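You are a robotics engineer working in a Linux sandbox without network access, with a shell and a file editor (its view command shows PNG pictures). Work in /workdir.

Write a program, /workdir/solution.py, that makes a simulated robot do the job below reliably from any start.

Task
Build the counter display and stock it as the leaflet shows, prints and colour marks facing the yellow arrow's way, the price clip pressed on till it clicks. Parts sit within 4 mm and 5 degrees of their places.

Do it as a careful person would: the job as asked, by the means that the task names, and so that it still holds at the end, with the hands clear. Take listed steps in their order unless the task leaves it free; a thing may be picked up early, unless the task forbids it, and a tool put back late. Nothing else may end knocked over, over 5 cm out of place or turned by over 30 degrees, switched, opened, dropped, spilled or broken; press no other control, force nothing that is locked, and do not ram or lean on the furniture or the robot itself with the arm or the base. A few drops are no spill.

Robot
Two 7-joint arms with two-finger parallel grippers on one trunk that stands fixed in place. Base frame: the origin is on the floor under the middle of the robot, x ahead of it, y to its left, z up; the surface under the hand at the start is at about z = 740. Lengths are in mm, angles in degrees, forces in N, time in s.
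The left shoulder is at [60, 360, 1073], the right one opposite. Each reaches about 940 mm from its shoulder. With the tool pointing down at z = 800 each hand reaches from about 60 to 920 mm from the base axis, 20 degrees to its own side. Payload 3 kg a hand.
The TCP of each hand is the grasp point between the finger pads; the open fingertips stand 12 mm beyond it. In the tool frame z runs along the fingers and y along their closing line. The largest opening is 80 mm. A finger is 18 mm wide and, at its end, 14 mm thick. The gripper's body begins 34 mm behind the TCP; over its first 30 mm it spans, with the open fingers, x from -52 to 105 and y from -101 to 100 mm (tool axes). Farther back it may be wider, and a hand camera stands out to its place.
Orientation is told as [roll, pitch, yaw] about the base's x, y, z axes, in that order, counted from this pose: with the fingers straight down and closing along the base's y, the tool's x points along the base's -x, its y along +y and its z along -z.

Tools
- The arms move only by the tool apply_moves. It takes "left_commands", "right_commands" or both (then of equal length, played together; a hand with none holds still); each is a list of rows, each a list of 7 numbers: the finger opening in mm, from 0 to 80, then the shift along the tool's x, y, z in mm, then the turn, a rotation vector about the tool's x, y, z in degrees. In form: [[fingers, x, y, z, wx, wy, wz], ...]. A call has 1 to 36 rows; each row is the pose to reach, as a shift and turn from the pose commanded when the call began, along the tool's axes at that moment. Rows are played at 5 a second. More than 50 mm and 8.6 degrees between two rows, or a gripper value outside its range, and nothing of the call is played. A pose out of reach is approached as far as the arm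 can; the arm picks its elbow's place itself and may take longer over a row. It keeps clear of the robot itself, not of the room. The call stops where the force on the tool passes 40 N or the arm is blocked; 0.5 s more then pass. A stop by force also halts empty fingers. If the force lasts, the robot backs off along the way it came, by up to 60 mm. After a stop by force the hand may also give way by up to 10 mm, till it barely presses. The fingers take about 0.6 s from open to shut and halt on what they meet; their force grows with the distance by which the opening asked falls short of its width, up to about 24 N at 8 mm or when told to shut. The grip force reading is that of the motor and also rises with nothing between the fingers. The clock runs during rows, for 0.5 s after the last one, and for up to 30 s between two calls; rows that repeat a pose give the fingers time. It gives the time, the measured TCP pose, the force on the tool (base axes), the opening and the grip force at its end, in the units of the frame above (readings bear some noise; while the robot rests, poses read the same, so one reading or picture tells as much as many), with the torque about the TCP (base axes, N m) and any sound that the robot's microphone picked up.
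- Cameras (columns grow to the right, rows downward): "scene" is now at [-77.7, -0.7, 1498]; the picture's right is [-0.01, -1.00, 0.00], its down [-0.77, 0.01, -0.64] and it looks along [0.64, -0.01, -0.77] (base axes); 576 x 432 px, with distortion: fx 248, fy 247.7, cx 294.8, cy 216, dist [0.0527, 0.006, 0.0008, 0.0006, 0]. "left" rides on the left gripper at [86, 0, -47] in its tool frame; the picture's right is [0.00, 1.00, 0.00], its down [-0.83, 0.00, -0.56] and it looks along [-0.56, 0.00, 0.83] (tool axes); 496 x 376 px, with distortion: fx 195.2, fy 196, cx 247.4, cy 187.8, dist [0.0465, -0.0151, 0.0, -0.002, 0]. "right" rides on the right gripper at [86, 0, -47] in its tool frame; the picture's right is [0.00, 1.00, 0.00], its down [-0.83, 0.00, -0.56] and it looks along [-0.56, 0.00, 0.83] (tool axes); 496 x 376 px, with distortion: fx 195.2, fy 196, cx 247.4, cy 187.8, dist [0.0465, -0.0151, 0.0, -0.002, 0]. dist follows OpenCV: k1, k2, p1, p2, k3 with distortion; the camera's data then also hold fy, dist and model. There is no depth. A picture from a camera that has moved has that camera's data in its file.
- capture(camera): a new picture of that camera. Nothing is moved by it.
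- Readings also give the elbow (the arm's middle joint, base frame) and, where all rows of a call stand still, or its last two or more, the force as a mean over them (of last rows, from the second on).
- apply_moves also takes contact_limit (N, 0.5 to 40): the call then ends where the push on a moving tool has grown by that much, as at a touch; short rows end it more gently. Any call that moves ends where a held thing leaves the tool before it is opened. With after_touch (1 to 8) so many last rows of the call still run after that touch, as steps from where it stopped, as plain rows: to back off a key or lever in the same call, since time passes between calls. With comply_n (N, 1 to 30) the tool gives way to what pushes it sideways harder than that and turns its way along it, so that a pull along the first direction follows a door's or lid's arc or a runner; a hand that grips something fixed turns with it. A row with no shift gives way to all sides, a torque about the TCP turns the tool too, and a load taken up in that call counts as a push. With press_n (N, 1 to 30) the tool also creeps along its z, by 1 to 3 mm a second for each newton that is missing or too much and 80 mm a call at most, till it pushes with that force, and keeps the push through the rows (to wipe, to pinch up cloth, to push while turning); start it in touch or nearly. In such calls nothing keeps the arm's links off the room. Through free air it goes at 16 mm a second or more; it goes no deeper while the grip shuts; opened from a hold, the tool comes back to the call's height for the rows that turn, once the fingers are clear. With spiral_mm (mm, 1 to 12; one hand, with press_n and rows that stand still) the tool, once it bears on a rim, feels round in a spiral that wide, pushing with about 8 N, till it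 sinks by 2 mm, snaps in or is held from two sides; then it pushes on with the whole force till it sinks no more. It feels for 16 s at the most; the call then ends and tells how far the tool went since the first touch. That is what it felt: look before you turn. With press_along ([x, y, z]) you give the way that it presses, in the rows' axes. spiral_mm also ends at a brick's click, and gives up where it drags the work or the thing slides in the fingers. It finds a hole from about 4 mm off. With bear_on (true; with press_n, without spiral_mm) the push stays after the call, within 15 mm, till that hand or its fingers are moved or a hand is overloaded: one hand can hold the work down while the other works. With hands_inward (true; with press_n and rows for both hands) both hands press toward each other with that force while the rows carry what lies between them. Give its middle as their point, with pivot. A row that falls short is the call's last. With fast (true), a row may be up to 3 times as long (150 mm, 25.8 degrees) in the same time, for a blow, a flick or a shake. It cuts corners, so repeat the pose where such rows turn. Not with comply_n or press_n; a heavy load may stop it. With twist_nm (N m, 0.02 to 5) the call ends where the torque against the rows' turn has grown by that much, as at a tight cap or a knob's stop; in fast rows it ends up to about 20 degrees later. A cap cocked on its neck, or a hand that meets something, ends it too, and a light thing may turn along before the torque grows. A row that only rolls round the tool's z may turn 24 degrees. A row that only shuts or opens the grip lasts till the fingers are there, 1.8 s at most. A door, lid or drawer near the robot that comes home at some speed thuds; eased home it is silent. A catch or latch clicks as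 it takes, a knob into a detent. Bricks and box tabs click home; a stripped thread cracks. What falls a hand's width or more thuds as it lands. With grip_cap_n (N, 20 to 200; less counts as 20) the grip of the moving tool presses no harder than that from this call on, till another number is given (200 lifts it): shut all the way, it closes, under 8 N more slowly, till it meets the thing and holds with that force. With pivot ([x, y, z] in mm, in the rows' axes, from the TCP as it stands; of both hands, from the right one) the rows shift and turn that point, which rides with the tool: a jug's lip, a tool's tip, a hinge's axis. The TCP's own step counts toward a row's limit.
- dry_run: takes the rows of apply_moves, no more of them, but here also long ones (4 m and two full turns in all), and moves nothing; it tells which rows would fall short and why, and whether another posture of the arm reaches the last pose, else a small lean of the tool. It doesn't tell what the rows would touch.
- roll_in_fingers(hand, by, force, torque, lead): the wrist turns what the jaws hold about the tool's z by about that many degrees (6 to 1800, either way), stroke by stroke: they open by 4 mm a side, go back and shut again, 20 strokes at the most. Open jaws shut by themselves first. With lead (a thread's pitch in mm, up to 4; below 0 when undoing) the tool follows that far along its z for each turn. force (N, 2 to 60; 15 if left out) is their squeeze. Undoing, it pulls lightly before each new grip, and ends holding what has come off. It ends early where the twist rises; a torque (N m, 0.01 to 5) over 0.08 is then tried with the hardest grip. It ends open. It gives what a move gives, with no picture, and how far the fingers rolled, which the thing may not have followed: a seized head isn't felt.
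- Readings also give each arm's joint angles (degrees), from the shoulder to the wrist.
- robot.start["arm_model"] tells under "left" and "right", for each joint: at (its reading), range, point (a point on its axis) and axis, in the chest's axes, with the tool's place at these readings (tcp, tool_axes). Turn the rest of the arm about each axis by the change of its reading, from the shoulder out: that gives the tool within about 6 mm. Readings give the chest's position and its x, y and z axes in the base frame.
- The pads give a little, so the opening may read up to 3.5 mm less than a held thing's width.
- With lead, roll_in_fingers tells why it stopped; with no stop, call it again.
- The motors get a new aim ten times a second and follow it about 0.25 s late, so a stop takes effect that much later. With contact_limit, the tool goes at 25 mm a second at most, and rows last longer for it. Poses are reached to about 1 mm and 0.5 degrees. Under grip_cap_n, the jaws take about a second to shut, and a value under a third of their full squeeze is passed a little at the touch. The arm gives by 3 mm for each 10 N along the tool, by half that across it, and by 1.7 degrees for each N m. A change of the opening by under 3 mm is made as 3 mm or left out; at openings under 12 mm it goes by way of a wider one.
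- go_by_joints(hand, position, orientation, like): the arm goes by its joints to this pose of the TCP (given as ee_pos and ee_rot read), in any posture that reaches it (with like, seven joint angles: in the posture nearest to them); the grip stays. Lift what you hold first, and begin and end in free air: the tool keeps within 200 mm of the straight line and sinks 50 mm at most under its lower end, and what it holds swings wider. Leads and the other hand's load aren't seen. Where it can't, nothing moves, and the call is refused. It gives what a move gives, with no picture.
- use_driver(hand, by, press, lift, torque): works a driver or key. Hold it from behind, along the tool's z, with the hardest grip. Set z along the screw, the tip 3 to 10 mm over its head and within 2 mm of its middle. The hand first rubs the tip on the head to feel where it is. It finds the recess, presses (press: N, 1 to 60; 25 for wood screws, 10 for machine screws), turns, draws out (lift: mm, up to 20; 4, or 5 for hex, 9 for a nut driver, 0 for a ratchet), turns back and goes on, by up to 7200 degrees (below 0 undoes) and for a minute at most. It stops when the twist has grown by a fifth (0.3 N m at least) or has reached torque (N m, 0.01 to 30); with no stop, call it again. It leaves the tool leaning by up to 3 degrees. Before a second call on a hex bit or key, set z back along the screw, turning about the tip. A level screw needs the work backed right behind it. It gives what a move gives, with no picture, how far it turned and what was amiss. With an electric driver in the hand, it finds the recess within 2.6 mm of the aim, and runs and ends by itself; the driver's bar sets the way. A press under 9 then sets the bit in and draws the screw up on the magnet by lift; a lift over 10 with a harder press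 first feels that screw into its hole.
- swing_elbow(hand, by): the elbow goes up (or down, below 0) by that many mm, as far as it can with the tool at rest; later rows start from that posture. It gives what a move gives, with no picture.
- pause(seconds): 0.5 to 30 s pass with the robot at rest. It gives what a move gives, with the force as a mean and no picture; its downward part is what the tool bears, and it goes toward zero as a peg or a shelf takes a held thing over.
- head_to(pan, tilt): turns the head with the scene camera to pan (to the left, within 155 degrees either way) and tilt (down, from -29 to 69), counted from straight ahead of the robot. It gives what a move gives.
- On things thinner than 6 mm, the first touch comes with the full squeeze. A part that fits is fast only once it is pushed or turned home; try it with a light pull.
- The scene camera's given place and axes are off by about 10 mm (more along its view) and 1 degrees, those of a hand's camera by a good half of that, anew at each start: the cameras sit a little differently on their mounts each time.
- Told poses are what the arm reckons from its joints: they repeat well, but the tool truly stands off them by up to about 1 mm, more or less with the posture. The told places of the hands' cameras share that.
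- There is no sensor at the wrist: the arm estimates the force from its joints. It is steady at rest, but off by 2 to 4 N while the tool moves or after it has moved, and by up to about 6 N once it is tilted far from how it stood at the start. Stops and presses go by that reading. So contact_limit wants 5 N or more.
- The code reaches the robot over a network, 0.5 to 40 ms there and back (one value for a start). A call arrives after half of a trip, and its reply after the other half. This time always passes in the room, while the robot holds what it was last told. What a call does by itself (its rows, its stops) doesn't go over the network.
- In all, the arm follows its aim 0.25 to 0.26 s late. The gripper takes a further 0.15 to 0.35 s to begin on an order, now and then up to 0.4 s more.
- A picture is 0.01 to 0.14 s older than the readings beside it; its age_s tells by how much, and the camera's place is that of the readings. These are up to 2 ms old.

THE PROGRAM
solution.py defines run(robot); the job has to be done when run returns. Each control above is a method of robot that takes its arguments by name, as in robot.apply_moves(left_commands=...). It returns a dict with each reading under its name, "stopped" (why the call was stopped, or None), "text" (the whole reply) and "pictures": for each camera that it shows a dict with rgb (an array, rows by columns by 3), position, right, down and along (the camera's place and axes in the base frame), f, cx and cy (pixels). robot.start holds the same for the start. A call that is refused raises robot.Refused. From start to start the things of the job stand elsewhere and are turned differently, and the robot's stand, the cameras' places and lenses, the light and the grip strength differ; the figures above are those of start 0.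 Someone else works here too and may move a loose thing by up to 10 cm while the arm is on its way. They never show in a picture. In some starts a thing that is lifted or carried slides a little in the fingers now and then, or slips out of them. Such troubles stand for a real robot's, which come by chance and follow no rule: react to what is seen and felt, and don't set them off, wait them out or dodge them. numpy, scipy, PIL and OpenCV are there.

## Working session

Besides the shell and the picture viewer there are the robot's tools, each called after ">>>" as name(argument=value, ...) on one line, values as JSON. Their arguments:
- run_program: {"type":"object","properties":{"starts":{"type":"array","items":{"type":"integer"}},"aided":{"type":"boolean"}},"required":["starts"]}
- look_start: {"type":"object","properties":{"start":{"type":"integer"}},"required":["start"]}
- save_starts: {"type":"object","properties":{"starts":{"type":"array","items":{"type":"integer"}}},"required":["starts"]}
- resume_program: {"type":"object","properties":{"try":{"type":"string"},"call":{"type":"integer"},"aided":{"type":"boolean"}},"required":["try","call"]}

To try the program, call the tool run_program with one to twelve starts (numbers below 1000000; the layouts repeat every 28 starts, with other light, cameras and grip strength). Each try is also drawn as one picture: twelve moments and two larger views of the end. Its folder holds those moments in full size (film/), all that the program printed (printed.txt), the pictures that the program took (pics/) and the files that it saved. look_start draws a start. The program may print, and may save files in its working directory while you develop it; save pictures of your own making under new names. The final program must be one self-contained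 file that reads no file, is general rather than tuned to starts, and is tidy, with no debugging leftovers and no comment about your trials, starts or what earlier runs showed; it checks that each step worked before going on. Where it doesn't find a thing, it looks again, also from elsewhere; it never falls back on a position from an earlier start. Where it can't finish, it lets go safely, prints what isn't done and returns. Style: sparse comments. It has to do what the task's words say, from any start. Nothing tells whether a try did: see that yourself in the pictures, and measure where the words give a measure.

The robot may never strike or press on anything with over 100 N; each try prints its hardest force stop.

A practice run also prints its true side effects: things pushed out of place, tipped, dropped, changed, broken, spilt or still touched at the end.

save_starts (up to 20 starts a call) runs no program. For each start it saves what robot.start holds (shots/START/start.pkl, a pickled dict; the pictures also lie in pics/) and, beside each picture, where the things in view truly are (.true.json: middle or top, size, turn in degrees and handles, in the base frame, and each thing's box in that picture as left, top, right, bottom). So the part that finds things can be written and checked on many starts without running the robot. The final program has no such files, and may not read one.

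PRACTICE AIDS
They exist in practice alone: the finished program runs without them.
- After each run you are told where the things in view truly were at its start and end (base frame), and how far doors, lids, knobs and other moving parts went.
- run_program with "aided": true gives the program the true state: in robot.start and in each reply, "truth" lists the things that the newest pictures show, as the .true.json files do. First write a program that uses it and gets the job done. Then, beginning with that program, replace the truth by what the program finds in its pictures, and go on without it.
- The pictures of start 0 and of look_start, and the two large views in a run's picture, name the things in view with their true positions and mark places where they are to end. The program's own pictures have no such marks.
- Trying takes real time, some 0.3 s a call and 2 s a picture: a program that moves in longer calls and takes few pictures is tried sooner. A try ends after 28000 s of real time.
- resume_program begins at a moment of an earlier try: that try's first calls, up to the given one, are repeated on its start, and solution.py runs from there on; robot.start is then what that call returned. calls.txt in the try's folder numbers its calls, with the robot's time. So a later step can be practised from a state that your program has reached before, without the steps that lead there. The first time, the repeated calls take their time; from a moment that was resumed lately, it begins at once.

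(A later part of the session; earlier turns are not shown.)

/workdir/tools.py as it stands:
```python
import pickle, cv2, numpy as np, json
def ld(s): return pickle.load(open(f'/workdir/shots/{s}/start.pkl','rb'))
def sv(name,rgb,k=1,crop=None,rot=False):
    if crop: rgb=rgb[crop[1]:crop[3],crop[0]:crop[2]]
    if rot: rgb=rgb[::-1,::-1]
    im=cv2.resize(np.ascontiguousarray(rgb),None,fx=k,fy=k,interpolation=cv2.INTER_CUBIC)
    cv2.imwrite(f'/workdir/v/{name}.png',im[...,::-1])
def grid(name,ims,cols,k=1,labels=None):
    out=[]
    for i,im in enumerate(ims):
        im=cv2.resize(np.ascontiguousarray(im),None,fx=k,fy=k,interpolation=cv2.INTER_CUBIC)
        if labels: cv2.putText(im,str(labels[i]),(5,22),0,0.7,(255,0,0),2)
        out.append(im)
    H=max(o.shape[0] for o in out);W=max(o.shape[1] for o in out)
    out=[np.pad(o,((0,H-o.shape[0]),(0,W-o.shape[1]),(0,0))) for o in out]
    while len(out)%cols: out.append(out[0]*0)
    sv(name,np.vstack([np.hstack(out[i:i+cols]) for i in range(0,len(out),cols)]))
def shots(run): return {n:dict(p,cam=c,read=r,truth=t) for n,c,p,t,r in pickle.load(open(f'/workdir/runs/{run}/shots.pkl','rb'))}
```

```bash
cd /workdir && cat src/h_plan.py
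```

```text
# ---------------------------------------------------------------- choosing how to hold things

Grasp = collections.namedtuple('Grasp', 'pose width opening cost touch', defaults=(False,))
Plan = collections.namedtuple('Plan', 'cost arm grasp pick place')
LEANS = (0, 15, -15, 30, -30, 45, -45)
PUSH_GAP = 7.0


def from_above(places, yaws, width, opening, leans=LEANS, cost=0.0):
    return [Grasp(tool(x, y, z, yaw, lean), width, opening, cost + extra + (lean / 32) ** 2)
            for x, y, z, extra in places for yaw in yaws for lean in leans]


@functools.cache
def grasps_of(name):
    """Ways to hold a part, in its own frame."""
    if name.endswith('wing'):
        return from_above([(0, 63.5, 187, 0), (0, 63.5, 195, 1)], (90, -90), 4, 15)
    if name in ('header', 'brace'):
        top = 100 if name == 'header' else 56
        places = [(x, 0, top - z, (x / 50) ** 2 + 2 / z) for z in (8, 2)
                  for x in (0, -20, 20, -40, 40, -60, 55, *((-75, 75) if name == 'brace' else ()))]
        return from_above(places, (0, 180), 4, 22, cost=0.7) + from_above(places[:5], (0, 180), 4, 34)
    if name == 'topper':
        return from_above([(0, -3.9, 19, 0), (0, -3.9, 24, 2)], (0, 180), 3, 22)
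    if name == 'rack':
        return from_above([(x, y, 15, 0) for x in (-50, 50) for y in (17.5, 52.5)], (90, -90), 16, 32, LEANS[:3])
    if name == 'clip':
        return from_above([(x, 0, -2, abs(x) / 6) for x in (0, -12, 12, -24, 24)], (0, 180), 10.6, 26)
    if name.endswith('tier'):
        across = from_above([(x, 0, 23.5, (x / 35) ** 2) for x in (0, -20, 20, -40, 40)], (0, 180), 46, 52, LEANS[:5])
        web = {'cream tier': 28.4, 'serum tier': 42.2, 'lip balm tier': 42.4}[name]
        return across + from_above([(x, 0, 24, 0) for x in (-33, 33)], (90, -90), web, web + 9, (0, 8, -8), 20)
    width, depth, height = SIZES[name.split(' ', 1)[1]]
    sides = [(90, width), (-90, width), (0, depth), (180, depth)] if 'serum' not in name else [(0, 17.8)]
    most = 7.5 if 'serum' in name else 11
    ways = [(lean, deep, 0) for lean in (0, 9, -9, 18, -18, 30, -30) for deep in (most, 4.5)]
    ways += [(lean, most, back) for lean in (40, -40, 50, -50) for back in (0, 5, 9)]
    return [Grasp(tool(0, 0, height - deep, yaw, lean) @ frame(0, 0, -back), size, size + 14,
                  ((lean + 8) / 32) ** 2 + back / 6 + (most - deep) / 4) for yaw, size in sides for lean, deep, back in ways]


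def lying_grasps(face_up):
    """Ways to hold the price clip by its width: by its whole face, or by the lip on its back."""
    side, width = (frame(0, 2.3, -11.5, roll=90), 23) if face_up else (frame(0, -1.2, -7.25, roll=-90), 14.5)
    return [Grasp(side @ tool(x, 0, tip_depth(lean), yaw, lean), width, width + 8, (lean / 25) ** 2 + (46 - abs(x)) / 15,
                  not face_up) for x in (-46, 46, -36, 36) for yaw in (0, 180) for lean in LEANS[:5]]


def pressing_grasps(thing):
    """Ways to set both fingertips on a lying thing, one behind the other along its length."""
    middle = apply(thing.pose, [0, 0, -7.25]) if thing.name == 'clip' else thing.middle
    top = inv(thing.pose) @ frame(*middle[:2], thing.corners[:, 2].max(), thing.bearing)
    turns = range(-75, 91, 15) if thing.name == 'topper' else (0, 3, -3, 6, -6, 10, -10)
    xs = [x for x in (0, -15, 15, -30, 30) if abs(x) < thing.shape.radius - 26]
    return [Grasp(top @ tool(x, 0, 0, yaw + turn, lean) @ frame(9 * np.sign(lean), 0, -12), 24, 24,
                  (lean / 25) ** 2 + abs(x) / 30 + min(abs(turn), 10) / 20)
            for x, yaw, turn, lean in itertools.product(xs, (90, -90), turns, (0, 5, -5, 12, -12, 22, -22, 35, -35))]


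def pushing_grasps(way):
    """Ways to set the shut fingers before one end of the header."""
    return from_above([(-way * (137 + PUSH_GAP), 0, 98, 4)], (90, -90), 0, 0)


def handles_of(name):
    """Blocks of a part that the fingers can span, each with the axis along which they close, some with a turn."""
    if name.endswith('wing'):
        return [((-2, 2, 54.1, 72.9, 140, 168), 1), ((-2, 2, -29.5, -9.5, 0, 98), 0), ((-2, 2, -93, 94, 0, 36), 0),
                ((-2, 2, -8, 4, 0, 72), 2), ((-2, 2, 19.5, 39.5, 110, 129), 1), ((-2, 2, -29.5, -9.5, 74, 93), 1),
                ((-2, 2, -58, -45, 0, 36), 2), ((-2, 2, 54.1, 72.9, 40, 200), 0)]
    if name in ('header', 'brace'):
        edges = ((-95, 95, -2, 2, 0, 56), 2) if name == 'brace' else ((87, 123, -2, 2, 93, 105), 0)
        return [((-123, 123, -2, 2, 0, 100 if name == 'header' else 56), 1), edges]
    if name == 'topper':
        return [*(((-27.8, 27.8, -5.4, -2.4, -4, 4), 0, 0, pitch) for pitch in range(0, 180, 15)),
                ((-10, 10, 0, 5.5, -25, -2), 0), ((-22, 22, -5.4, -2.4, 2, 22), 1)]
    if name == 'clip':
        return [((-55, 55, -5.3, -2.2, -23, 0), 2), ((-55, 55, 2.2, 5.3, -14.5, 0), 2), ((-55, 55, -5.3, 5.3, -14.5, 0), 1)]
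    if name.endswith('tier'):
        return [((-105, 105, -23, 23, 0, 26), axis) for axis in (1, 2)]
    width, depth, height = np.multiply(SIZES[name.split(' ', 1)[1]], [0.5, 0.5, 1])
    if name.endswith('serum'):
        return [((-4, 4, -13.8, 13.8, 0, 52), 1)]
    return [((-width, width, -depth, depth, 0, height), axis) for axis in range(2 + (height < 75))]


def way_up(pose):
    """The steepest way out of a grasp that keeps the fingers beside what they span."""
    way = UP - pose[2, 1] * pose[:3, 1]
    return way / np.linalg.norm(way)


def tip_depth(lean):
    return 12 * np.cos(np.radians(lean)) + 9 * abs(np.sin(np.radians(lean)))


def spins_of(thing, pose):
    """The turns about its own axis that make no difference to a thing, as far as they keep its y level."""
    if not thing.round:
        return [frame()]
    return [frame(yaw=heading(pose[2, :2]) + yaw) for yaw in range(0, 360, 30 if abs(pose[2, 2]) > 0.99 else 180)]


class Planner(Survey):
    """Chooses hands and grasps that are free and in reach at both ends of a move."""

    def access(self, arm, pose, opening, obstacles):
        """The cost of coming down to a hand pose; infinite if that can't be done."""
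        spare = np.hypot(*(apply(pose, [0, 0, -150]) - self.other(arm).shoulder)[:2]) - 205
        if pose[2, 2] > -0.55 or abs(pose[2, 1]) > 0.65 or spare < 1:
            return np.inf
        gap = self.clearance(arm, [pose], obstacles, opening)
        if gap < 1.2:
            return np.inf
        over = shifted(pose, 55 * way_up(pose))
        joints, strain = arm.posture(pose)
        strain = max(strain, arm.posture(over)[1])
        if strain > 4 or self.clearance(arm, [pose, over], obstacles, opening, enough=1.2) < 1.2:
            return np.inf
        room = gap_between(blocks_of([arm.forearm(joints)]), obstacles)
        if room < -3:
            return np.inf
        crossing = max(0, -pose[1, 3] * arm.side - 50) / 150
        failed = sum(6 * (apart(pose, miss)[0] < 12 and apart(pose, miss)[1] < 20) for miss in arm.misses)
        return strain + 3 / gap + (40 / spare) ** 2 + max(0, 30 - room) / 10 + crossing + failed + 8 * abs(pose[2, 1])

    def options(self, thing, pose, pairs, without=()):
        """For each (arm, grasp) that can hold the thing in this pose: the cost, and the pose with its best spin."""
        obstacles = self.obstacles(thing, *without)
        out = {}
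        for number, (arm, grasp) in pairs.items():
            cost, best = min(((self.access(arm, pose @ spin @ grasp.pose, grasp.opening, obstacles), pose @ spin)
                              for spin in spins_of(thing, pose)), key=lambda option: option[0])
            if cost < np.inf:
                out[number] = cost, best
        return out

    def pairs(self, thing, grasps=None):
        own = Thing('', thing.shape, frame())
        grasps = [g for g in (grasps_of(thing.name) if grasps is None else grasps)
                  if gap_between(blocks_of([Thing('', palm_shape(), g.pose)]), blocks_of([own])) > 2]
        return dict(enumerate(itertools.product(self.arms, grasps)))

    def plans(self, thing, goal, grasps=None, start=None):
        """Ways to take a thing straight to a goal, the best first."""
        pairs = self.pairs(thing, grasps)
        picks = self.options(thing, thing.pose if start is None else start, pairs)
        places = self.options(thing, goal, {n: pairs[n] for n in picks})
        return sorted((Plan(picks[n][0] + places[n][0] + pairs[n][1].cost, *pairs[n], picks[n][1], places[n][1])
                       for n in places), key=lambda plan: plan.cost)

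    def feasible(self, thing, plan, hover=30):
        """Whether there is a free way for the whole of a plan, and the arm can follow it. Without hover the thing slides."""
        arm, grasp = plan.arm, plan.grasp
        pick, place = plan.pick @ grasp.pose, plan.place @ grasp.pose
        there = next(self.routes(arm, arm.aim, shifted(pick, 50 * way_up(pick)), self.around(arm), grasp.opening), None)
        onward = self.routes(arm, raised(pick, 10), raised(place, hover), self.around(arm, thing), grasp.width,
                             (thing, inv(grasp.pose))) if hover else [[]]
        return there and any(self.in_reach(arm, [*there, pick, *way, place]) for way in itertools.islice(onward, 2))

    def choose(self, thing, plans, hover=30):
        """The first plan that works out; a twisted arm is straightened for it."""
        first, second = ([plan for plan in plans if (plan.arm is plans[0].arm) == same] for same in (True, False))
        for plan in first[:4] + second[:4] + first[4:16:2] + second[4:16:2]:
            self.park(self.other(plan.arm))
            if self.twisted(plan.arm):
                self.park(plan.arm)
            if self.feasible(thing, plan, hover):
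                log('  plan',thing.name,plan.arm.name,'%.1f'%plan.cost,pstr(plan.grasp.pose@DOWN),'of',len(plans))
                return plan
        return None

    def bare(self, place, radius=55):
        """Whether the first pictures showed nothing but table top around a place."""
        points = np.c_[np.vstack([circle(*place, radius, 12), circle(*place, radius / 2, 6)]), np.full(18, TABLE)]
        for view in self.overviews:
            pixels = view.project(points)
            fits = agreement(logarithm(view.sample(pixels[None])[0]), logarithm(PALETTE[MATERIAL['table']]))
            if view.inside(pixels).all() and np.percentile(fits, 15) > 0.45:
                return True
        return False

    def free_spots(self, thing):
        """Places on the table with room for a hand around them, the nearest first."""
        obstacles = blocks_of([t for t in self.things if t is not thing])
        room = Shape([box(-1, 1, -1, 1, 0, 130, 'hand')])
        places = np.mgrid[330:900:40, -640:640:40].reshape(2, -1).T
        places = list(places[within(self.table, places, thing.shape.radius + 25)])
        places.sort(key=lambda p: np.linalg.norm(p - thing.middle[:2]) + 0.7 * np.linalg.norm(p - self.base.middle[:2]))
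        need = max(thing.shape.radius + 25, 70)
        for place in places:
            if gap_between(blocks_of([Thing('', room, frame(*place, TABLE))]), obstacles, 200) > need and self.bare(place):
                yield frame(*place, TABLE)

    def by_way_of(self, thing, goal, stops):
        """Plans that set a thing down upright at one of the stops, from where another grasp can take it to its goal."""
        pairs = self.pairs(thing)
        picks, places = self.options(thing, thing.pose, pairs), self.options(thing, goal, pairs)
        plans = []
        for count, stop in enumerate(stops):
            if not picks or (len(plans) > 6 and count > 16) or count > 120:
                break
            best = sorted(picks, key=lambda n: picks[n][0] + pairs[n][1].cost)[:10]
            firsts = self.options(thing, stop, {n: pairs[n] for n in best})
            best = sorted(places, key=lambda n: places[n][0] + pairs[n][1].cost)[:14]
            seconds = self.options(thing, stop, {n: pairs[n] for n in best}) if firsts else {}
            onward = min((seconds[n][0] + places[n][0] + pairs[n][1].cost for n in seconds), default=None)
            if seconds:
                plans += [Plan(picks[n][0] + firsts[n][0] + pairs[n][1].cost + onward, *pairs[n], picks[n][1], firsts[n][1])
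                          for n in firsts]
        return sorted(plans, key=lambda plan: plan.cost)

    def lay_outs(self, thing):
        """Plans that lay a fallen thing flat in an open place, by whatever grasp there is room for."""
        start = thing.pose @ spins_of(thing, thing.pose)[0]
        pairs = self.pairs(thing, self.any_grasps(thing, start))
        picks = self.options(thing, start, pairs)
        pairs = {n: pairs[n] for n in sorted(picks, key=lambda n: picks[n][0] + pairs[n][1].cost)[:12]}
        rest = max(lying(thing.shape, (0, 0), (180, 0), *ON_SIDES), key=lambda rest: rest[2, :3] @ start[2, :3])
        rest = shifted(rest, -apply(rest, thing.shape.middle) * [1, 1, 0])
        ahead = heading((start @ inv(rest))[:, 0])
        plans = []
        for spot, turn in itertools.product(itertools.islice(self.free_spots(thing), 12 * bool(pairs)), (0, 45, -45)):
            place = spot @ frame(yaw=ahead + turn) @ rest
            plans += [Plan(picks[n][0] + cost + pairs[n][1].cost + abs(turn) / 90, *pairs[n], picks[n][1], place)
                      for n, (cost, _) in self.options(thing, raised(place, 3), pairs).items()]
        return sorted(plans, key=lambda plan: plan.cost)

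    def meeting(self, giver, first, taker, second):
        """The best pose in the air, with its cost, for two hands to hold a thing at once by these grasps."""
        way = [second.pose @ frame(0, 0, -back) for back in (0, 20, 40)]
        givers = blocks_of([giver.hand(first.pose, first.opening), giver.hand(first.pose @ frame(0, 0, -25), first.opening)])
        gap = gap_between(givers, blocks_of([taker.hand(pose, second.opening) for pose in way]))
        if gap < 5:
            return np.inf, None
        down, across = first.pose[:3, 2] + second.pose[:3, 2], (second.pose[:3, 2] - first.pose[:3, 2]) * giver.side
        level = np.eye(4)
        level[:3, :3] = Rotation.align_vectors([-UP, [0, 1, 0]], [down, across])[0].as_matrix()
        options = [(np.inf, None)]
        for x, yaw, pitch in itertools.product((480, 580), (0, 20, -20), (0, -20)):
            pose = frame(x, 0, 1010, yaw, pitch) @ level
            strain = giver.posture(pose @ first.pose)[1] + taker.posture(pose @ second.pose)[1]
            options.append((strain + 15 / gap + abs(yaw) / 100, pose))
        return min(options, key=lambda option: option[0])

    def any_grasps(self, thing, lie, around=None):
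        """Ways to hold a thing from above however it lies, each as deep as there is room for the fingers."""
        around = around or [self.bench, *(t for t in self.things if t is not thing)]
        obstacles, grasps = blocks_of([*around, thing.at(lie)]), []
        for block, axis, *turned in handles_of(thing.name):
            pose = lie @ frame(0, 0, 0, *turned)
            low, high = np.reshape(block, (3, 2)).T
            size, closing = high - low, pose[:3, axis]
            if abs(closing[2]) > 0.6:
                continue
            spots = [[(a + b) / 2] if i == axis or b - a < 30 else np.linspace(a + 10, b - 10, int(b - a) // 32 + 2)
                     for i, (a, b) in enumerate(zip(low, high))]
            opening = min(80, size[axis] + 11)
            for spot, side, lean in itertools.product(itertools.product(*spots), (1, -1), (0, 15, -15, 28, -28, 42, -42)):
                turn = tool(0, 0, 0, heading(side * closing) - 90, 0, np.degrees(np.arcsin(side * closing[2])))
                hand = shifted(turn @ frame(pitch=lean), apply(pose, spot))
                reach = 12 + abs(hand[:3, 2] @ pose[:3, :3]) @ np.minimum(size / 2, 10)
                for hold in np.arange(min(reach, 18), 2, -1.5):
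                    backed = hand @ frame(0, 0, hold - reach)
                    if self.clearance(self.left, [backed], obstacles, opening) > 1.3:
                        off = np.hypot(*(apply(lie, thing.shape.middle) - hand[:3, 3])[:2])
                        cost = (lean / 32) ** 2 + 12 / hold + (off / 70) ** 2
                        grasps.append(Grasp(inv(lie) @ backed, size[axis], opening, cost, hold < 4.5))
                        break
        return grasps

    def first_grasps(self, thing, pose, around=None):
        if thing is self.clip and not thing.askew:
            return lying_grasps(pose[2, 1] < 0)
        return self.any_grasps(thing, pose, around)

    def relays(self, thing, goal, start=None):
        """Pairs of plans that take a lying thing up with one hand and to its goal with the other."""
        start = thing.pose if start is None else start
        start = start @ spins_of(thing, start)[0]
        firsts, seconds = self.pairs(thing, self.first_grasps(thing, start)), self.pairs(thing)
        picks = self.options(thing, start, firsts)
        places = self.options(thing, goal, seconds) if picks else {}
        pairs = sorted((picks[m][0] + firsts[m][1].cost + places[n][0] + seconds[n][1].cost, m, n)
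                       for m in picks for n in places if firsts[m][0] is not seconds[n][0])
        found = []
        for cost, m, n in pairs[:12000]:
            if len(found) > 7 and cost + 2 > found[4][0].cost:
                break
            extra, pose = self.meeting(*firsts[m], *seconds[n])
            if extra < 6:
                cost += extra
                found.append((Plan(cost, *firsts[m], picks[m][1], pose), Plan(cost, *seconds[n], pose, places[n][1])))
                found.sort(key=lambda relay: relay[0].cost)
        return found

    def drags(self, thing, goal):
        """Plans that draw a lying thing over the top it lies on, to where it can be taken up."""
        obstacles = self.obstacles(thing)
        level = self.bench.at(at_height(self.bench.pose, self.floor(thing.middle[None, :2])[0]))
        pairs, takes = self.pairs(thing, pressing_grasps(thing)), self.pairs(thing, self.first_grasps(thing, thing.pose, [level]))
        starts = self.options(thing, thing.pose, pairs)
        starts = {n: starts[n][0] + pairs[n][1].cost for n in starts}
        pairs = {n: pairs[n] for n in sorted(starts, key=starts.get)[:16]}

        def gap(shift):
            return gap_between(blocks_of([thing.at(shifted(thing.pose, shift + 4 * UP))]), obstacles)

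        plans = []
        for far, side, turn in itertools.product(range(30, 200, 10), (0, 180), (0, 6, -6, 14, -14, 30, -30, 60, -60, 90)):
            way = frame(yaw=thing.bearing + side + turn)
            end = shifted(thing.pose, far * way[:3, 0])
            under = thing.middle + apply(way, [(0, 0, 0), (far + 20, 0, 0), (far, 15, 0), (far, -15, 0)])
            if (len(plans) > 20 or np.ptp(self.floor(under[:, :2])) or not within(self.table, under).all()
                    or min(gap(d * way[:3, 0]) for d in range(far, 0, -8)) < min(2, gap(0) - 0.5)):
                continue
            picks = self.options(thing, shifted(thing.pose, (0.9 * far - 5) * way[:3, 0]), takes)
            if not picks:
                continue
            cost = min(picks[n][0] + takes[n][1].cost for n in picks) + far / 100 + abs(turn) / 60
            found = [Plan(starts[n] + last + 2 * cost, *pairs[n], thing.pose, end)
                     for n, (last, _) in self.options(thing, end, pairs).items() if self.clearance(
                         pairs[n][0], [pose @ pairs[n][1].pose for pose in (thing.pose, end)], obstacles, 24) > 2]
            if found and self.relays(thing, goal, end):
                plans += sorted(found, key=lambda plan: plan.cost)[:3]
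        return sorted(plans, key=lambda plan: plan.cost)
```

```bash
cd /workdir && ls runs/036_start5/pics | tail -8; cat src/b_models.py | sed -n 1,160p
```

```text
135_left.json
135_left.png
138_left.json
138_left.png
142_left.json
142_left.png
146_left.json
146_left.png


# ---------------------------------------------------------------- the parts

SIDE = 111.5
FLOOR = 4.0
POCKETS = {'pink': -66.0, 'green': 0.0, 'yellow': 66.0}
STEPS = {'lip balm': (-68.5, 36.0), 'serum': (-19.5, 72.0), 'cream': (29.5, 108.0)}
SIZES = {'cream': (36.0, 26.0, 84.0), 'serum': (28.0, 28.0, 78.0), 'lip balm': (22.0, 22.0, 72.0)}


def base_shape(w=117.8, d=110.2, h=36.0, wall=3.2, floor=3.0, inner=104.7, lining=2.6, stop=-82.5,
               arrow=-8.6, point=-59.0, half=30.0):
    parts = [box(-w, w, -d, d, 0, floor, 'teal'), box(-w, w, -d, wall - d, floor, h, 'teal'),
             box(-w, w, d - wall, d, floor, h, 'teal'),
             decal([(-half, arrow), (half, arrow), (0, point)], 2, floor, 'yellow')]
    for s in (-1, 1):
        parts += [box(s * (w - wall), s * w, wall - d, d - wall, floor, h, 'teal'),
                  box(s * inner, s * (inner + lining), wall - d, d - wall, floor, h, 'white'),
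                  box(s * (inner + lining), s * (w - wall), wall - d, stop, floor, h, 'teal'),
                  box(s * (inner + lining), s * (w - wall), stop, d - wall, floor, h - 8, 'slot')]
    return Shape(parts, [(-w, w, -d, d, 0, floor), (-w, w, -d, wall - d, 0, h), (-w, w, d - wall, d, 0, h),
                         (-w, -inner, -d, d, 0, h), (inner, w, -d, d, 0, h)])


def wing_shape(front=-93.1, back=93.9, post=54.1, behind=72.9, top=200.0, ledge=89.0, slot=2.7, low=170.0,
               deep=64.0, tab=10.0, rise=26.0, step=24.5):
    outlines = [rectangle(post, behind, 0, low), rectangle(post, 63.5 - slot, low, top),
                rectangle(63.5 + slot, behind, low, top), rectangle(behind, back, 0, deep),
                rectangle(behind, 82.5 - slot, deep, ledge), rectangle(82.5 + slot, back, deep, ledge)]
    for y, z in STEPS.values():
        outlines += [rectangle(front if z < 40 else y - step, post if z > 100 else y + 49 - step, 0, z),
                     [(y - tab, z), (y + tab, z), (y + tab, z + rise - 5), (y + tab - 2.5, z + rise),
                      (y - tab + 2.5, z + rise), (y - tab, z + rise - 5)]]
    return Shape([Prism(o, 0, -2, 2, 'teal', 'flute') for o in outlines])


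def slotted(height, slot, material, w=123.0, gap=2.4):
    outlines = [rectangle(-w, w, slot, height), rectangle(gap - SIDE, SIDE - gap, 0, slot),
                rectangle(-w, -SIDE - gap, 0, slot), rectangle(SIDE + gap, w, 0, slot)]
    return [Prism(o, 1, -2, 2, material, 'flute') for o in outlines]


def brace_shape(top=56.0, slot=24.0, w=123.0):
    return Shape(slotted(top, slot, 'wood', w))


def header_shape(top=100.0, slot=24.0, w=123.0, notch=92.0, left=63.0, right=87.0, bar=30.0, low=6.0, high=24.0):
    parts = slotted(notch, slot, 'card', w)
    parts += [Prism(rectangle(a, b, notch, top), 1, -2, 2, 'card', 'flute') for a, b in ((-w, left), (right, w))]
    parts += [decal(rectangle(x - bar, x + bar, low, high), 1, -2, colour) for colour, x in POCKETS.items()]
    return Shape(parts)


def topper_shape(r=27.8, face=-5.4, thick=3.0, back=5.5, w=10.0, roof=-2.0, under=-7.0, foot=-25.0, lip=3.0):
    return Shape([Prism(circle(0, 0, r, 32), 1, face, face + thick, 'red'),
                  box(-w, w, face + thick, back, under, roof, 'red'), box(-w, w, back - lip, back, foot, under, 'red'),
                  decal(rectangle(-18, 18, -10, 10), 1, face, 'letters')],
                 [(-r, r, face, face + thick, -14, 14), (-14, 14, face, face + thick, -r, r),
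                  (-21, 21, face, face + thick, -21, 21), (-w, w, face, back, foot, roof)])


def clip_shape(w=55.0, face=-5.3, back=5.3, plate=3.1, lip=3.1, roof=3.0, drop=23.0, short=14.5):
    return Shape([box(-w, w, face, face + plate, -drop, 0, 'clip'), box(-w, w, face + plate, back - lip, -roof, 0, 'clip'),
                  box(-w, w, back - lip, back, -short, 0, 'clip'),
                  decal(rectangle(2 - w, w - 2, 2 - drop, -2), 1, face, 'price'),
                  *(decal(rectangle(x - 1.1, x + 1.1, -16, -8), 1, face, 'ink', 2) for x in (-32.8, -26.0, 12.6, 24.2))])


def tier_shape(kind, w=123.0, d=23.0, h=26.0, play=0.8, mark=24.0, band=-17.3, slot=3.0, long=11.0):
    width, depth, _ = SIZES[kind]
    parts = [box(-w, w, -d, d, 0, h, 'white')]
    parts += [decal(rectangle(x - slot, x + slot, -long, long), 2, h, 'hollow') for x in (-SIDE, SIDE)]
    for colour, x in POCKETS.items():
        u, v = width / 2 + play, depth / 2 + play
        parts += [decal(circle(x, 0, u) if kind == 'serum' else rectangle(x - u, x + u, -v, v), 2, h, 'hollow'),
                  decal(rectangle(x - mark, x + mark, -d, band), 2, h, colour),
                  decal(rectangle(x - mark, x + mark, 0, h), 1, -d, colour)]
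    return Shape(parts)


def carton_shape(kind, colour, share=0.415, foot=0.325, strip=4.5):
    width, depth, height = SIZES[kind]
    u, v = width * share, depth / 2
    return Shape([box(-width / 2, width / 2, -v, v, 0, height, colour),
                  decal(rectangle(-u, u, height * foot, height), 1, -v, 'label'),
                  decal(circle(0, height * 0.825, width * 0.19, 12), 1, -v, colour, 2),
                  decal(rectangle(-u, u, -v, strip - v), 2, height, 'label')])


def bottle_shape(colour, r=13.8, low=29.6, high=44.4, neck=52.4, cap=8.9, top=77.8):
    rings = [(r, 0, low, colour), (r, low, high, 'label'), (r, high, neck, colour), (cap, neck, top, 'label')]
    return Shape([Prism(circle(0, 0, radius), 2, z0, z1, material) for radius, z0, z1, material in rings],
                 [(-r, r, -r, r, 0, neck), (-cap, cap, -cap, cap, neck, top)])


def goods_shape(kind, colour):
    return bottle_shape(colour) if kind == 'serum' else carton_shape(kind, colour)


CARD_SLOTS = {'brace': -35.0, 'header': 0.0, 'near wing': 35.0, 'far wing': 70.0}


def rack_shape(w=139.5, front=-129.7, back=100.0, fin=-90.0, thick=2.0, left=-5.0, right=115.0, high=25.7,
               stand=-80.0, tall=29.0, comb=50.0, wide=8.0, teeth=15.0):
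    parts = [box(-w, w, front, back, -PLATE, 0, 'plate'), box(left, right, fin - thick, fin + thick, 0, high, 'wood'),
             box(stand - 30, stand + 30, fin - thick, fin + thick, 0, tall, 'wood')]
    slots = [-52.0, *CARD_SLOTS.values(), 87.0]
    for x in (-comb, comb):
        parts += [box(x - wide, x + wide, a + 2.5, b - 2.5, 0, teeth, 'wood') for a, b in zip(slots, slots[1:])]
    return Shape(parts)


def tray_shape(w=145.0, front=-160.0, back=169.0, u=140.0, near=-155.0, far=-45.0, h=12.0):
    return Shape([box(-w, w, front, back, -PLATE, 0, 'plate'), box(-u, u, near, far, 0, h, 'wood')])


def leaflet_shape():
    return Shape([box(-211.7, 211.7, 0, 3, 0, 304, 'paper')], [(-215, 215, -2.5, 160, -10, 307)])


def bench_shape():
    """The table top, its bin, the shelves and the wall, from the table's near edge before the tray."""
    return Shape([box(-90, 1300, -1000, 1400, -80, 0, 'table'), box(170, 620, 860, 1250, 0, 110, 'white'),
                  box(520, 1300, -1000, 1400, 615, 1200, 'white'), box(780, 1300, -1000, 1400, 0, 615, 'white')])


def joined(*parts):
    """One shape of several, each given with its pose."""
    return Shape([prism.moved(pose) for shape, pose in parts for prism in shape.prisms])


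@functools.cache
def forearm_shape():
    """From the elbow to the wrist's middle, with the bracket on its inner side."""
    return Shape([box(-455, -230, -75, 75, -70, 70, 'hand'), box(-230, 55, -62, 62, -62, 62, 'hand'),
                  box(-230, 55, 40, 132, -55, 55, 'hand')])


PALM = [(-23, 23, -102, 102, -70, -34), (-28, 28, -99, 99, -125, -70), (-53, -23, -18, 18, -84, -44),
        (-50, 50, -50, 50, -190, -110), (-62, 62, -100, 100, -150, -118), (-70, 70, -70, 70, -290, -190),
        (23, 80, -7, 7, -100, -68), (70, 114, -19, 19, -86, -47)]


@functools.cache
def palm_shape():
    return Shape([box(*b, 'hand') for b in PALM])


@functools.cache
def hand_shape(opening):
    """A hand with its wrist and camera, in the tool's frame."""
    parts, blocks = palm_shape().prisms[:6], PALM[:]
    y = opening / 2
    for s in (-1, 1):
        parts += [box(-9, 9, s * y, s * (y + 14), -7, 12, 'hand'),
                  Prism([(s * (y + a), z) for a, z in ((6, -7), (15, -7), (27, -34), (12, -34))], 0, -11, 11, 'hand')]
        blocks += [(-9, 9, s * y, s * (y + 14), -5, 12), (-10, 10, s * y, s * (y + 17), -13, -5),
                   (-11, 11, s * (y + 5), s * (y + 22), -23, -13), (-11, 11, s * (y + 5), s * (y + 27), -34, -23)]
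    return Shape(parts, blocks)
```

```bash
cd /workdir && cat why.py && cat kin.py | head -80 && grep -n "def offline" -A28 dev.py
```

```text
from dev import *
import sys
def why(J,t,goal,pose=None):
    pairs=J.pairs(t); pose=t.pose if pose is None else pose; ob=J.obstacles(t)
    print(t.name,pstr(pose),'->',pstr(goal))
    for nm,P in(('pick',pose),('place',goal)):
        C=collections.defaultdict(list)
        for n,(a,g) in pairs.items():
            H=P@g.pose; k=(a.name[0],int(round(heading((g.pose@DOWN)[:,0]))))
            gap=J.clearance(a,[H,raised(H,55)],ob,g.opening)
            if H[2,2]>-.55: continue
            if gap<1.2:
                hb=blocks_of([a.hand(H,g.opening)]); C[k].append('x'+min((gap_between(hb,blocks_of([o])),o.name) for o in J.things+[J.bench] if o is not t)[1][:6]); continue
            s=max(a.posture(H)[1],a.posture(raised(H,55))[1]); C[k].append('ik' if s==np.inf else 'strain' if s>4 else 'OK')
        for k,v in C.items(): print(' ',nm,k,dict(collections.Counter(v)))
if __name__=='__main__':
    J=offline(sys.argv[1],sys.argv[2]); t,seat=list(J.steps())[int(sys.argv[3])]; why(J,t,seat.goal()); P=J.plans(t,seat.goal()); print([(p.arm.name[0],round(p.cost,1)) for p in P][:12])
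# kinematic dry simulation of the whole job from a saved state
from dev import *
import sys,traceback
class KRobot:
    class Refused(Exception): pass
    def way(s,kw):
        h='left' if 'left_commands' in kw else 'right'; a=getattr(s.J,h)
        return a,[a.aim@twist(r[1:]) for r in kw[h+'_commands']],kw[h+'_commands'][-1][0]
    def dry_run(s,**kw):
        a,P,_=s.way(kw); ob=blocks_of(s.J.body(s.J.other(a)))
        for p in a.steps([a.aim,*P],80,40):
            j,st=a.posture(p)
            if j is None or np.hypot(*(p[:2,3]-s.J.other(a).shoulder[:2]))<215 or gap_between(blocks_of([a.forearm(j)]),ob)<-10: log('#dry short'); return {'text':'fall short'}
        return {'text':''}
    def apply_moves(s,**kw):
        a,P,o=s.way(kw); s.n+=1; j=a.posture(P[-1])[0]
        if j is None: log('  NOTE unreachable',a.name,pstr(P[-1]@DOWN))
        else: a.joints=j
        a.settle(P[-1]); a.opening=o if o else (a.width if a.held else s.J.expect); return {'stopped':None}
    def swing_elbow(s,**k): return {'stopped':None}
    def go_by_joints(s,**k): return {'stopped':None}
class KJob(Job):
    expect=0
    def note(s,r): return r['stopped']
    def picture(s,a): return None
    def recheck(s,*a): pass
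    def sight(s,*a): return 0
    def examine(s,t): t.sure=t.examined=True
    def in_place(s,*a): return True
    def twisted(s,a): return False
    def press_home(s,a): return True
    def close_on(s,t,a,g): s.expect=g.width-.5; r=Job.close_on(s,t,a,g); s.expect=0; return r
    def lower(s,a,pose,slow,limit,up=UP):
        d={5:7 if slow[0][1]==12 else 3.5,6:9,8:2 if len(slow)==2 else 0}[limit]; s.move(a,shifted(pose,d*up)); return d
    def inspect(s): pass
    def look_for(s,t): raise Trouble('notseen')
def _fit(views,things,*a,**k): return {t:(1,100) for t in things}
class _V:
    told=np.eye(4)
def kin(run,tag=0,start=None,edit=None):
    import dev; dev.fit=_fit
    J=offline(run,tag); J.__class__=KJob; KJob.picture=lambda s,a:_V(); R=KRobot(); R.J=J; R.n=0; J.robot=R; LOG.clear(); t0=time.time(); out=[]
    for a in J.arms: a.settle(a.aim); a.joints=a.posture(a.aim)[0] if a.posture(a.aim)[0] is not None else a.joints
    if edit: edit(J)
    for i,(t,seat) in enumerate(J.steps()):
        if i<(tag if start is None else start): continue
        k=len(LOG); err=''
        try: J.install(t,seat)
        except Exception as e:
            err='!!%s:%s(%s)'%(t.name,e,'<'.join(f.name for f in traceback.extract_tb(e.__traceback__)[:0:-1]))
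            for a in J.arms:
                if a.held: a.release()
            J.put(t,seat.goal(),J.base,seat.play)
        L=LOG[k:]; pl=[l.split(' (')[0].split()[1:] for l in L if l.startswith('  plan')]
        out.append('+'.join(('H' if p[0]=='header' and t.name!='header' else '')+p[-2][0]+'%.0f'%float(p[-1]) for p in pl)+('?w' if any('no watcher' in l for l in L) else '')+('?u' if any('unreach' in l for l in L) else '')+err)
    print(run,' '.join(out),'%.0fs'%(time.time()-t0),flush=True); return J
if __name__=='__main__':
    for r in sys.argv[1:]: kin(r)
66:def offline(run,tag,last=None):
67-    run=glob.glob(f'/workdir/runs/{run}*')[0]
68-    st=pickle.load(open(f'{run}/state_{tag}.pkl','rb')); s0=ld(0)
69-    start={**s0,**st.get('last',{}),**(last or {})}
70-    J=Job(Fake(start))
71-    for n,p,h,pl,*su in st['things']: J.put(J.part[n],p,h and J.part[h],pl); J.part[n].askew=(su+[False,False])[1]
72-    L=J.part['leaflet']
73-    if L.pose[2,2]>.99: L.pose=L.pose@frame(0,0,5,roll=-30.7)
74-    for a,s in zip(J.arms,st['arms']): a.mount,a.camera,a.asked,a.aim,a.moves=s
75-    for a,(n,g,w) in zip(J.arms,st.get('held',[])): a.held,a.grip,a.width=n and J.part[n],g,w
76-    J.overviews=[]; J.table=st.get('table',J.table); J.bench.pose=frame(*J.tray.pose[:2,3]-[228,0],TABLE); J.table=ConvexHull(np.maximum(J.table.points,[J.tray.pose[0,3]-208,-np.inf]))
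77-    for a,(im,p) in zip(J.arms,st['over']):
78-        v=View(s0['pictures'][a.name],a.name,np.eye(4),[],J.table); v.image,v.pose=im,p; J.overviews.append(v)
79-    return J
80-def sight_state(run,n):
81-    """J, arm, hosts, views, truth for a dumped sight"""
82-    run=glob.glob(f'/workdir/runs/{run}*')[0]; d=pickle.load(open(f'{run}/sight_{n:03d}.pkl','rb')); J=offline(run.split('/')[-1],0); J.things=[]
83-    for nm,p,h,pl in d['things']: J.put(J.part[nm],p,h and J.part[h],pl)
84-    arm=getattr(J,d['arm']); views=[]
85-    for a,p,j in zip(J.arms,d['poses'],d['joints']): a.pose,a.joints=p,j
86-    arm.held,arm.grip=J.part[d['held']],d['grip']
87-    if abs(d['shape']-1).max()>1e-6: arm.held.shape=joined((arm.held.usual,np.diag([*d['shape'],1])))
88-    for i in range(n-d['nv'],n):
89-        p=pickle.load(open(f'{run}/p{i:03d}.pkl','rb'))
90-        for a in J.arms: a.opening=p['read'][a.name+'_grip_width']
91-        a=getattr(J,p['cam']); o=J.other(a); views.append(View(p,a.name,a.mount,[a.hand(),o.hand(),o.forearm(o.joints)],J.table))
92-    return J,arm,[J.part[h] for h in d['hosts']],views,p['truth'],d
93-def zoom(v,things,others,at,w=60,k=4):
94-    c=v.project(at); x0,y0=int(np.clip(c[0]-w,0,v.size[0]-2*w)),int(np.clip(c[1]-w,0,v.size[1]-2*w))
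```

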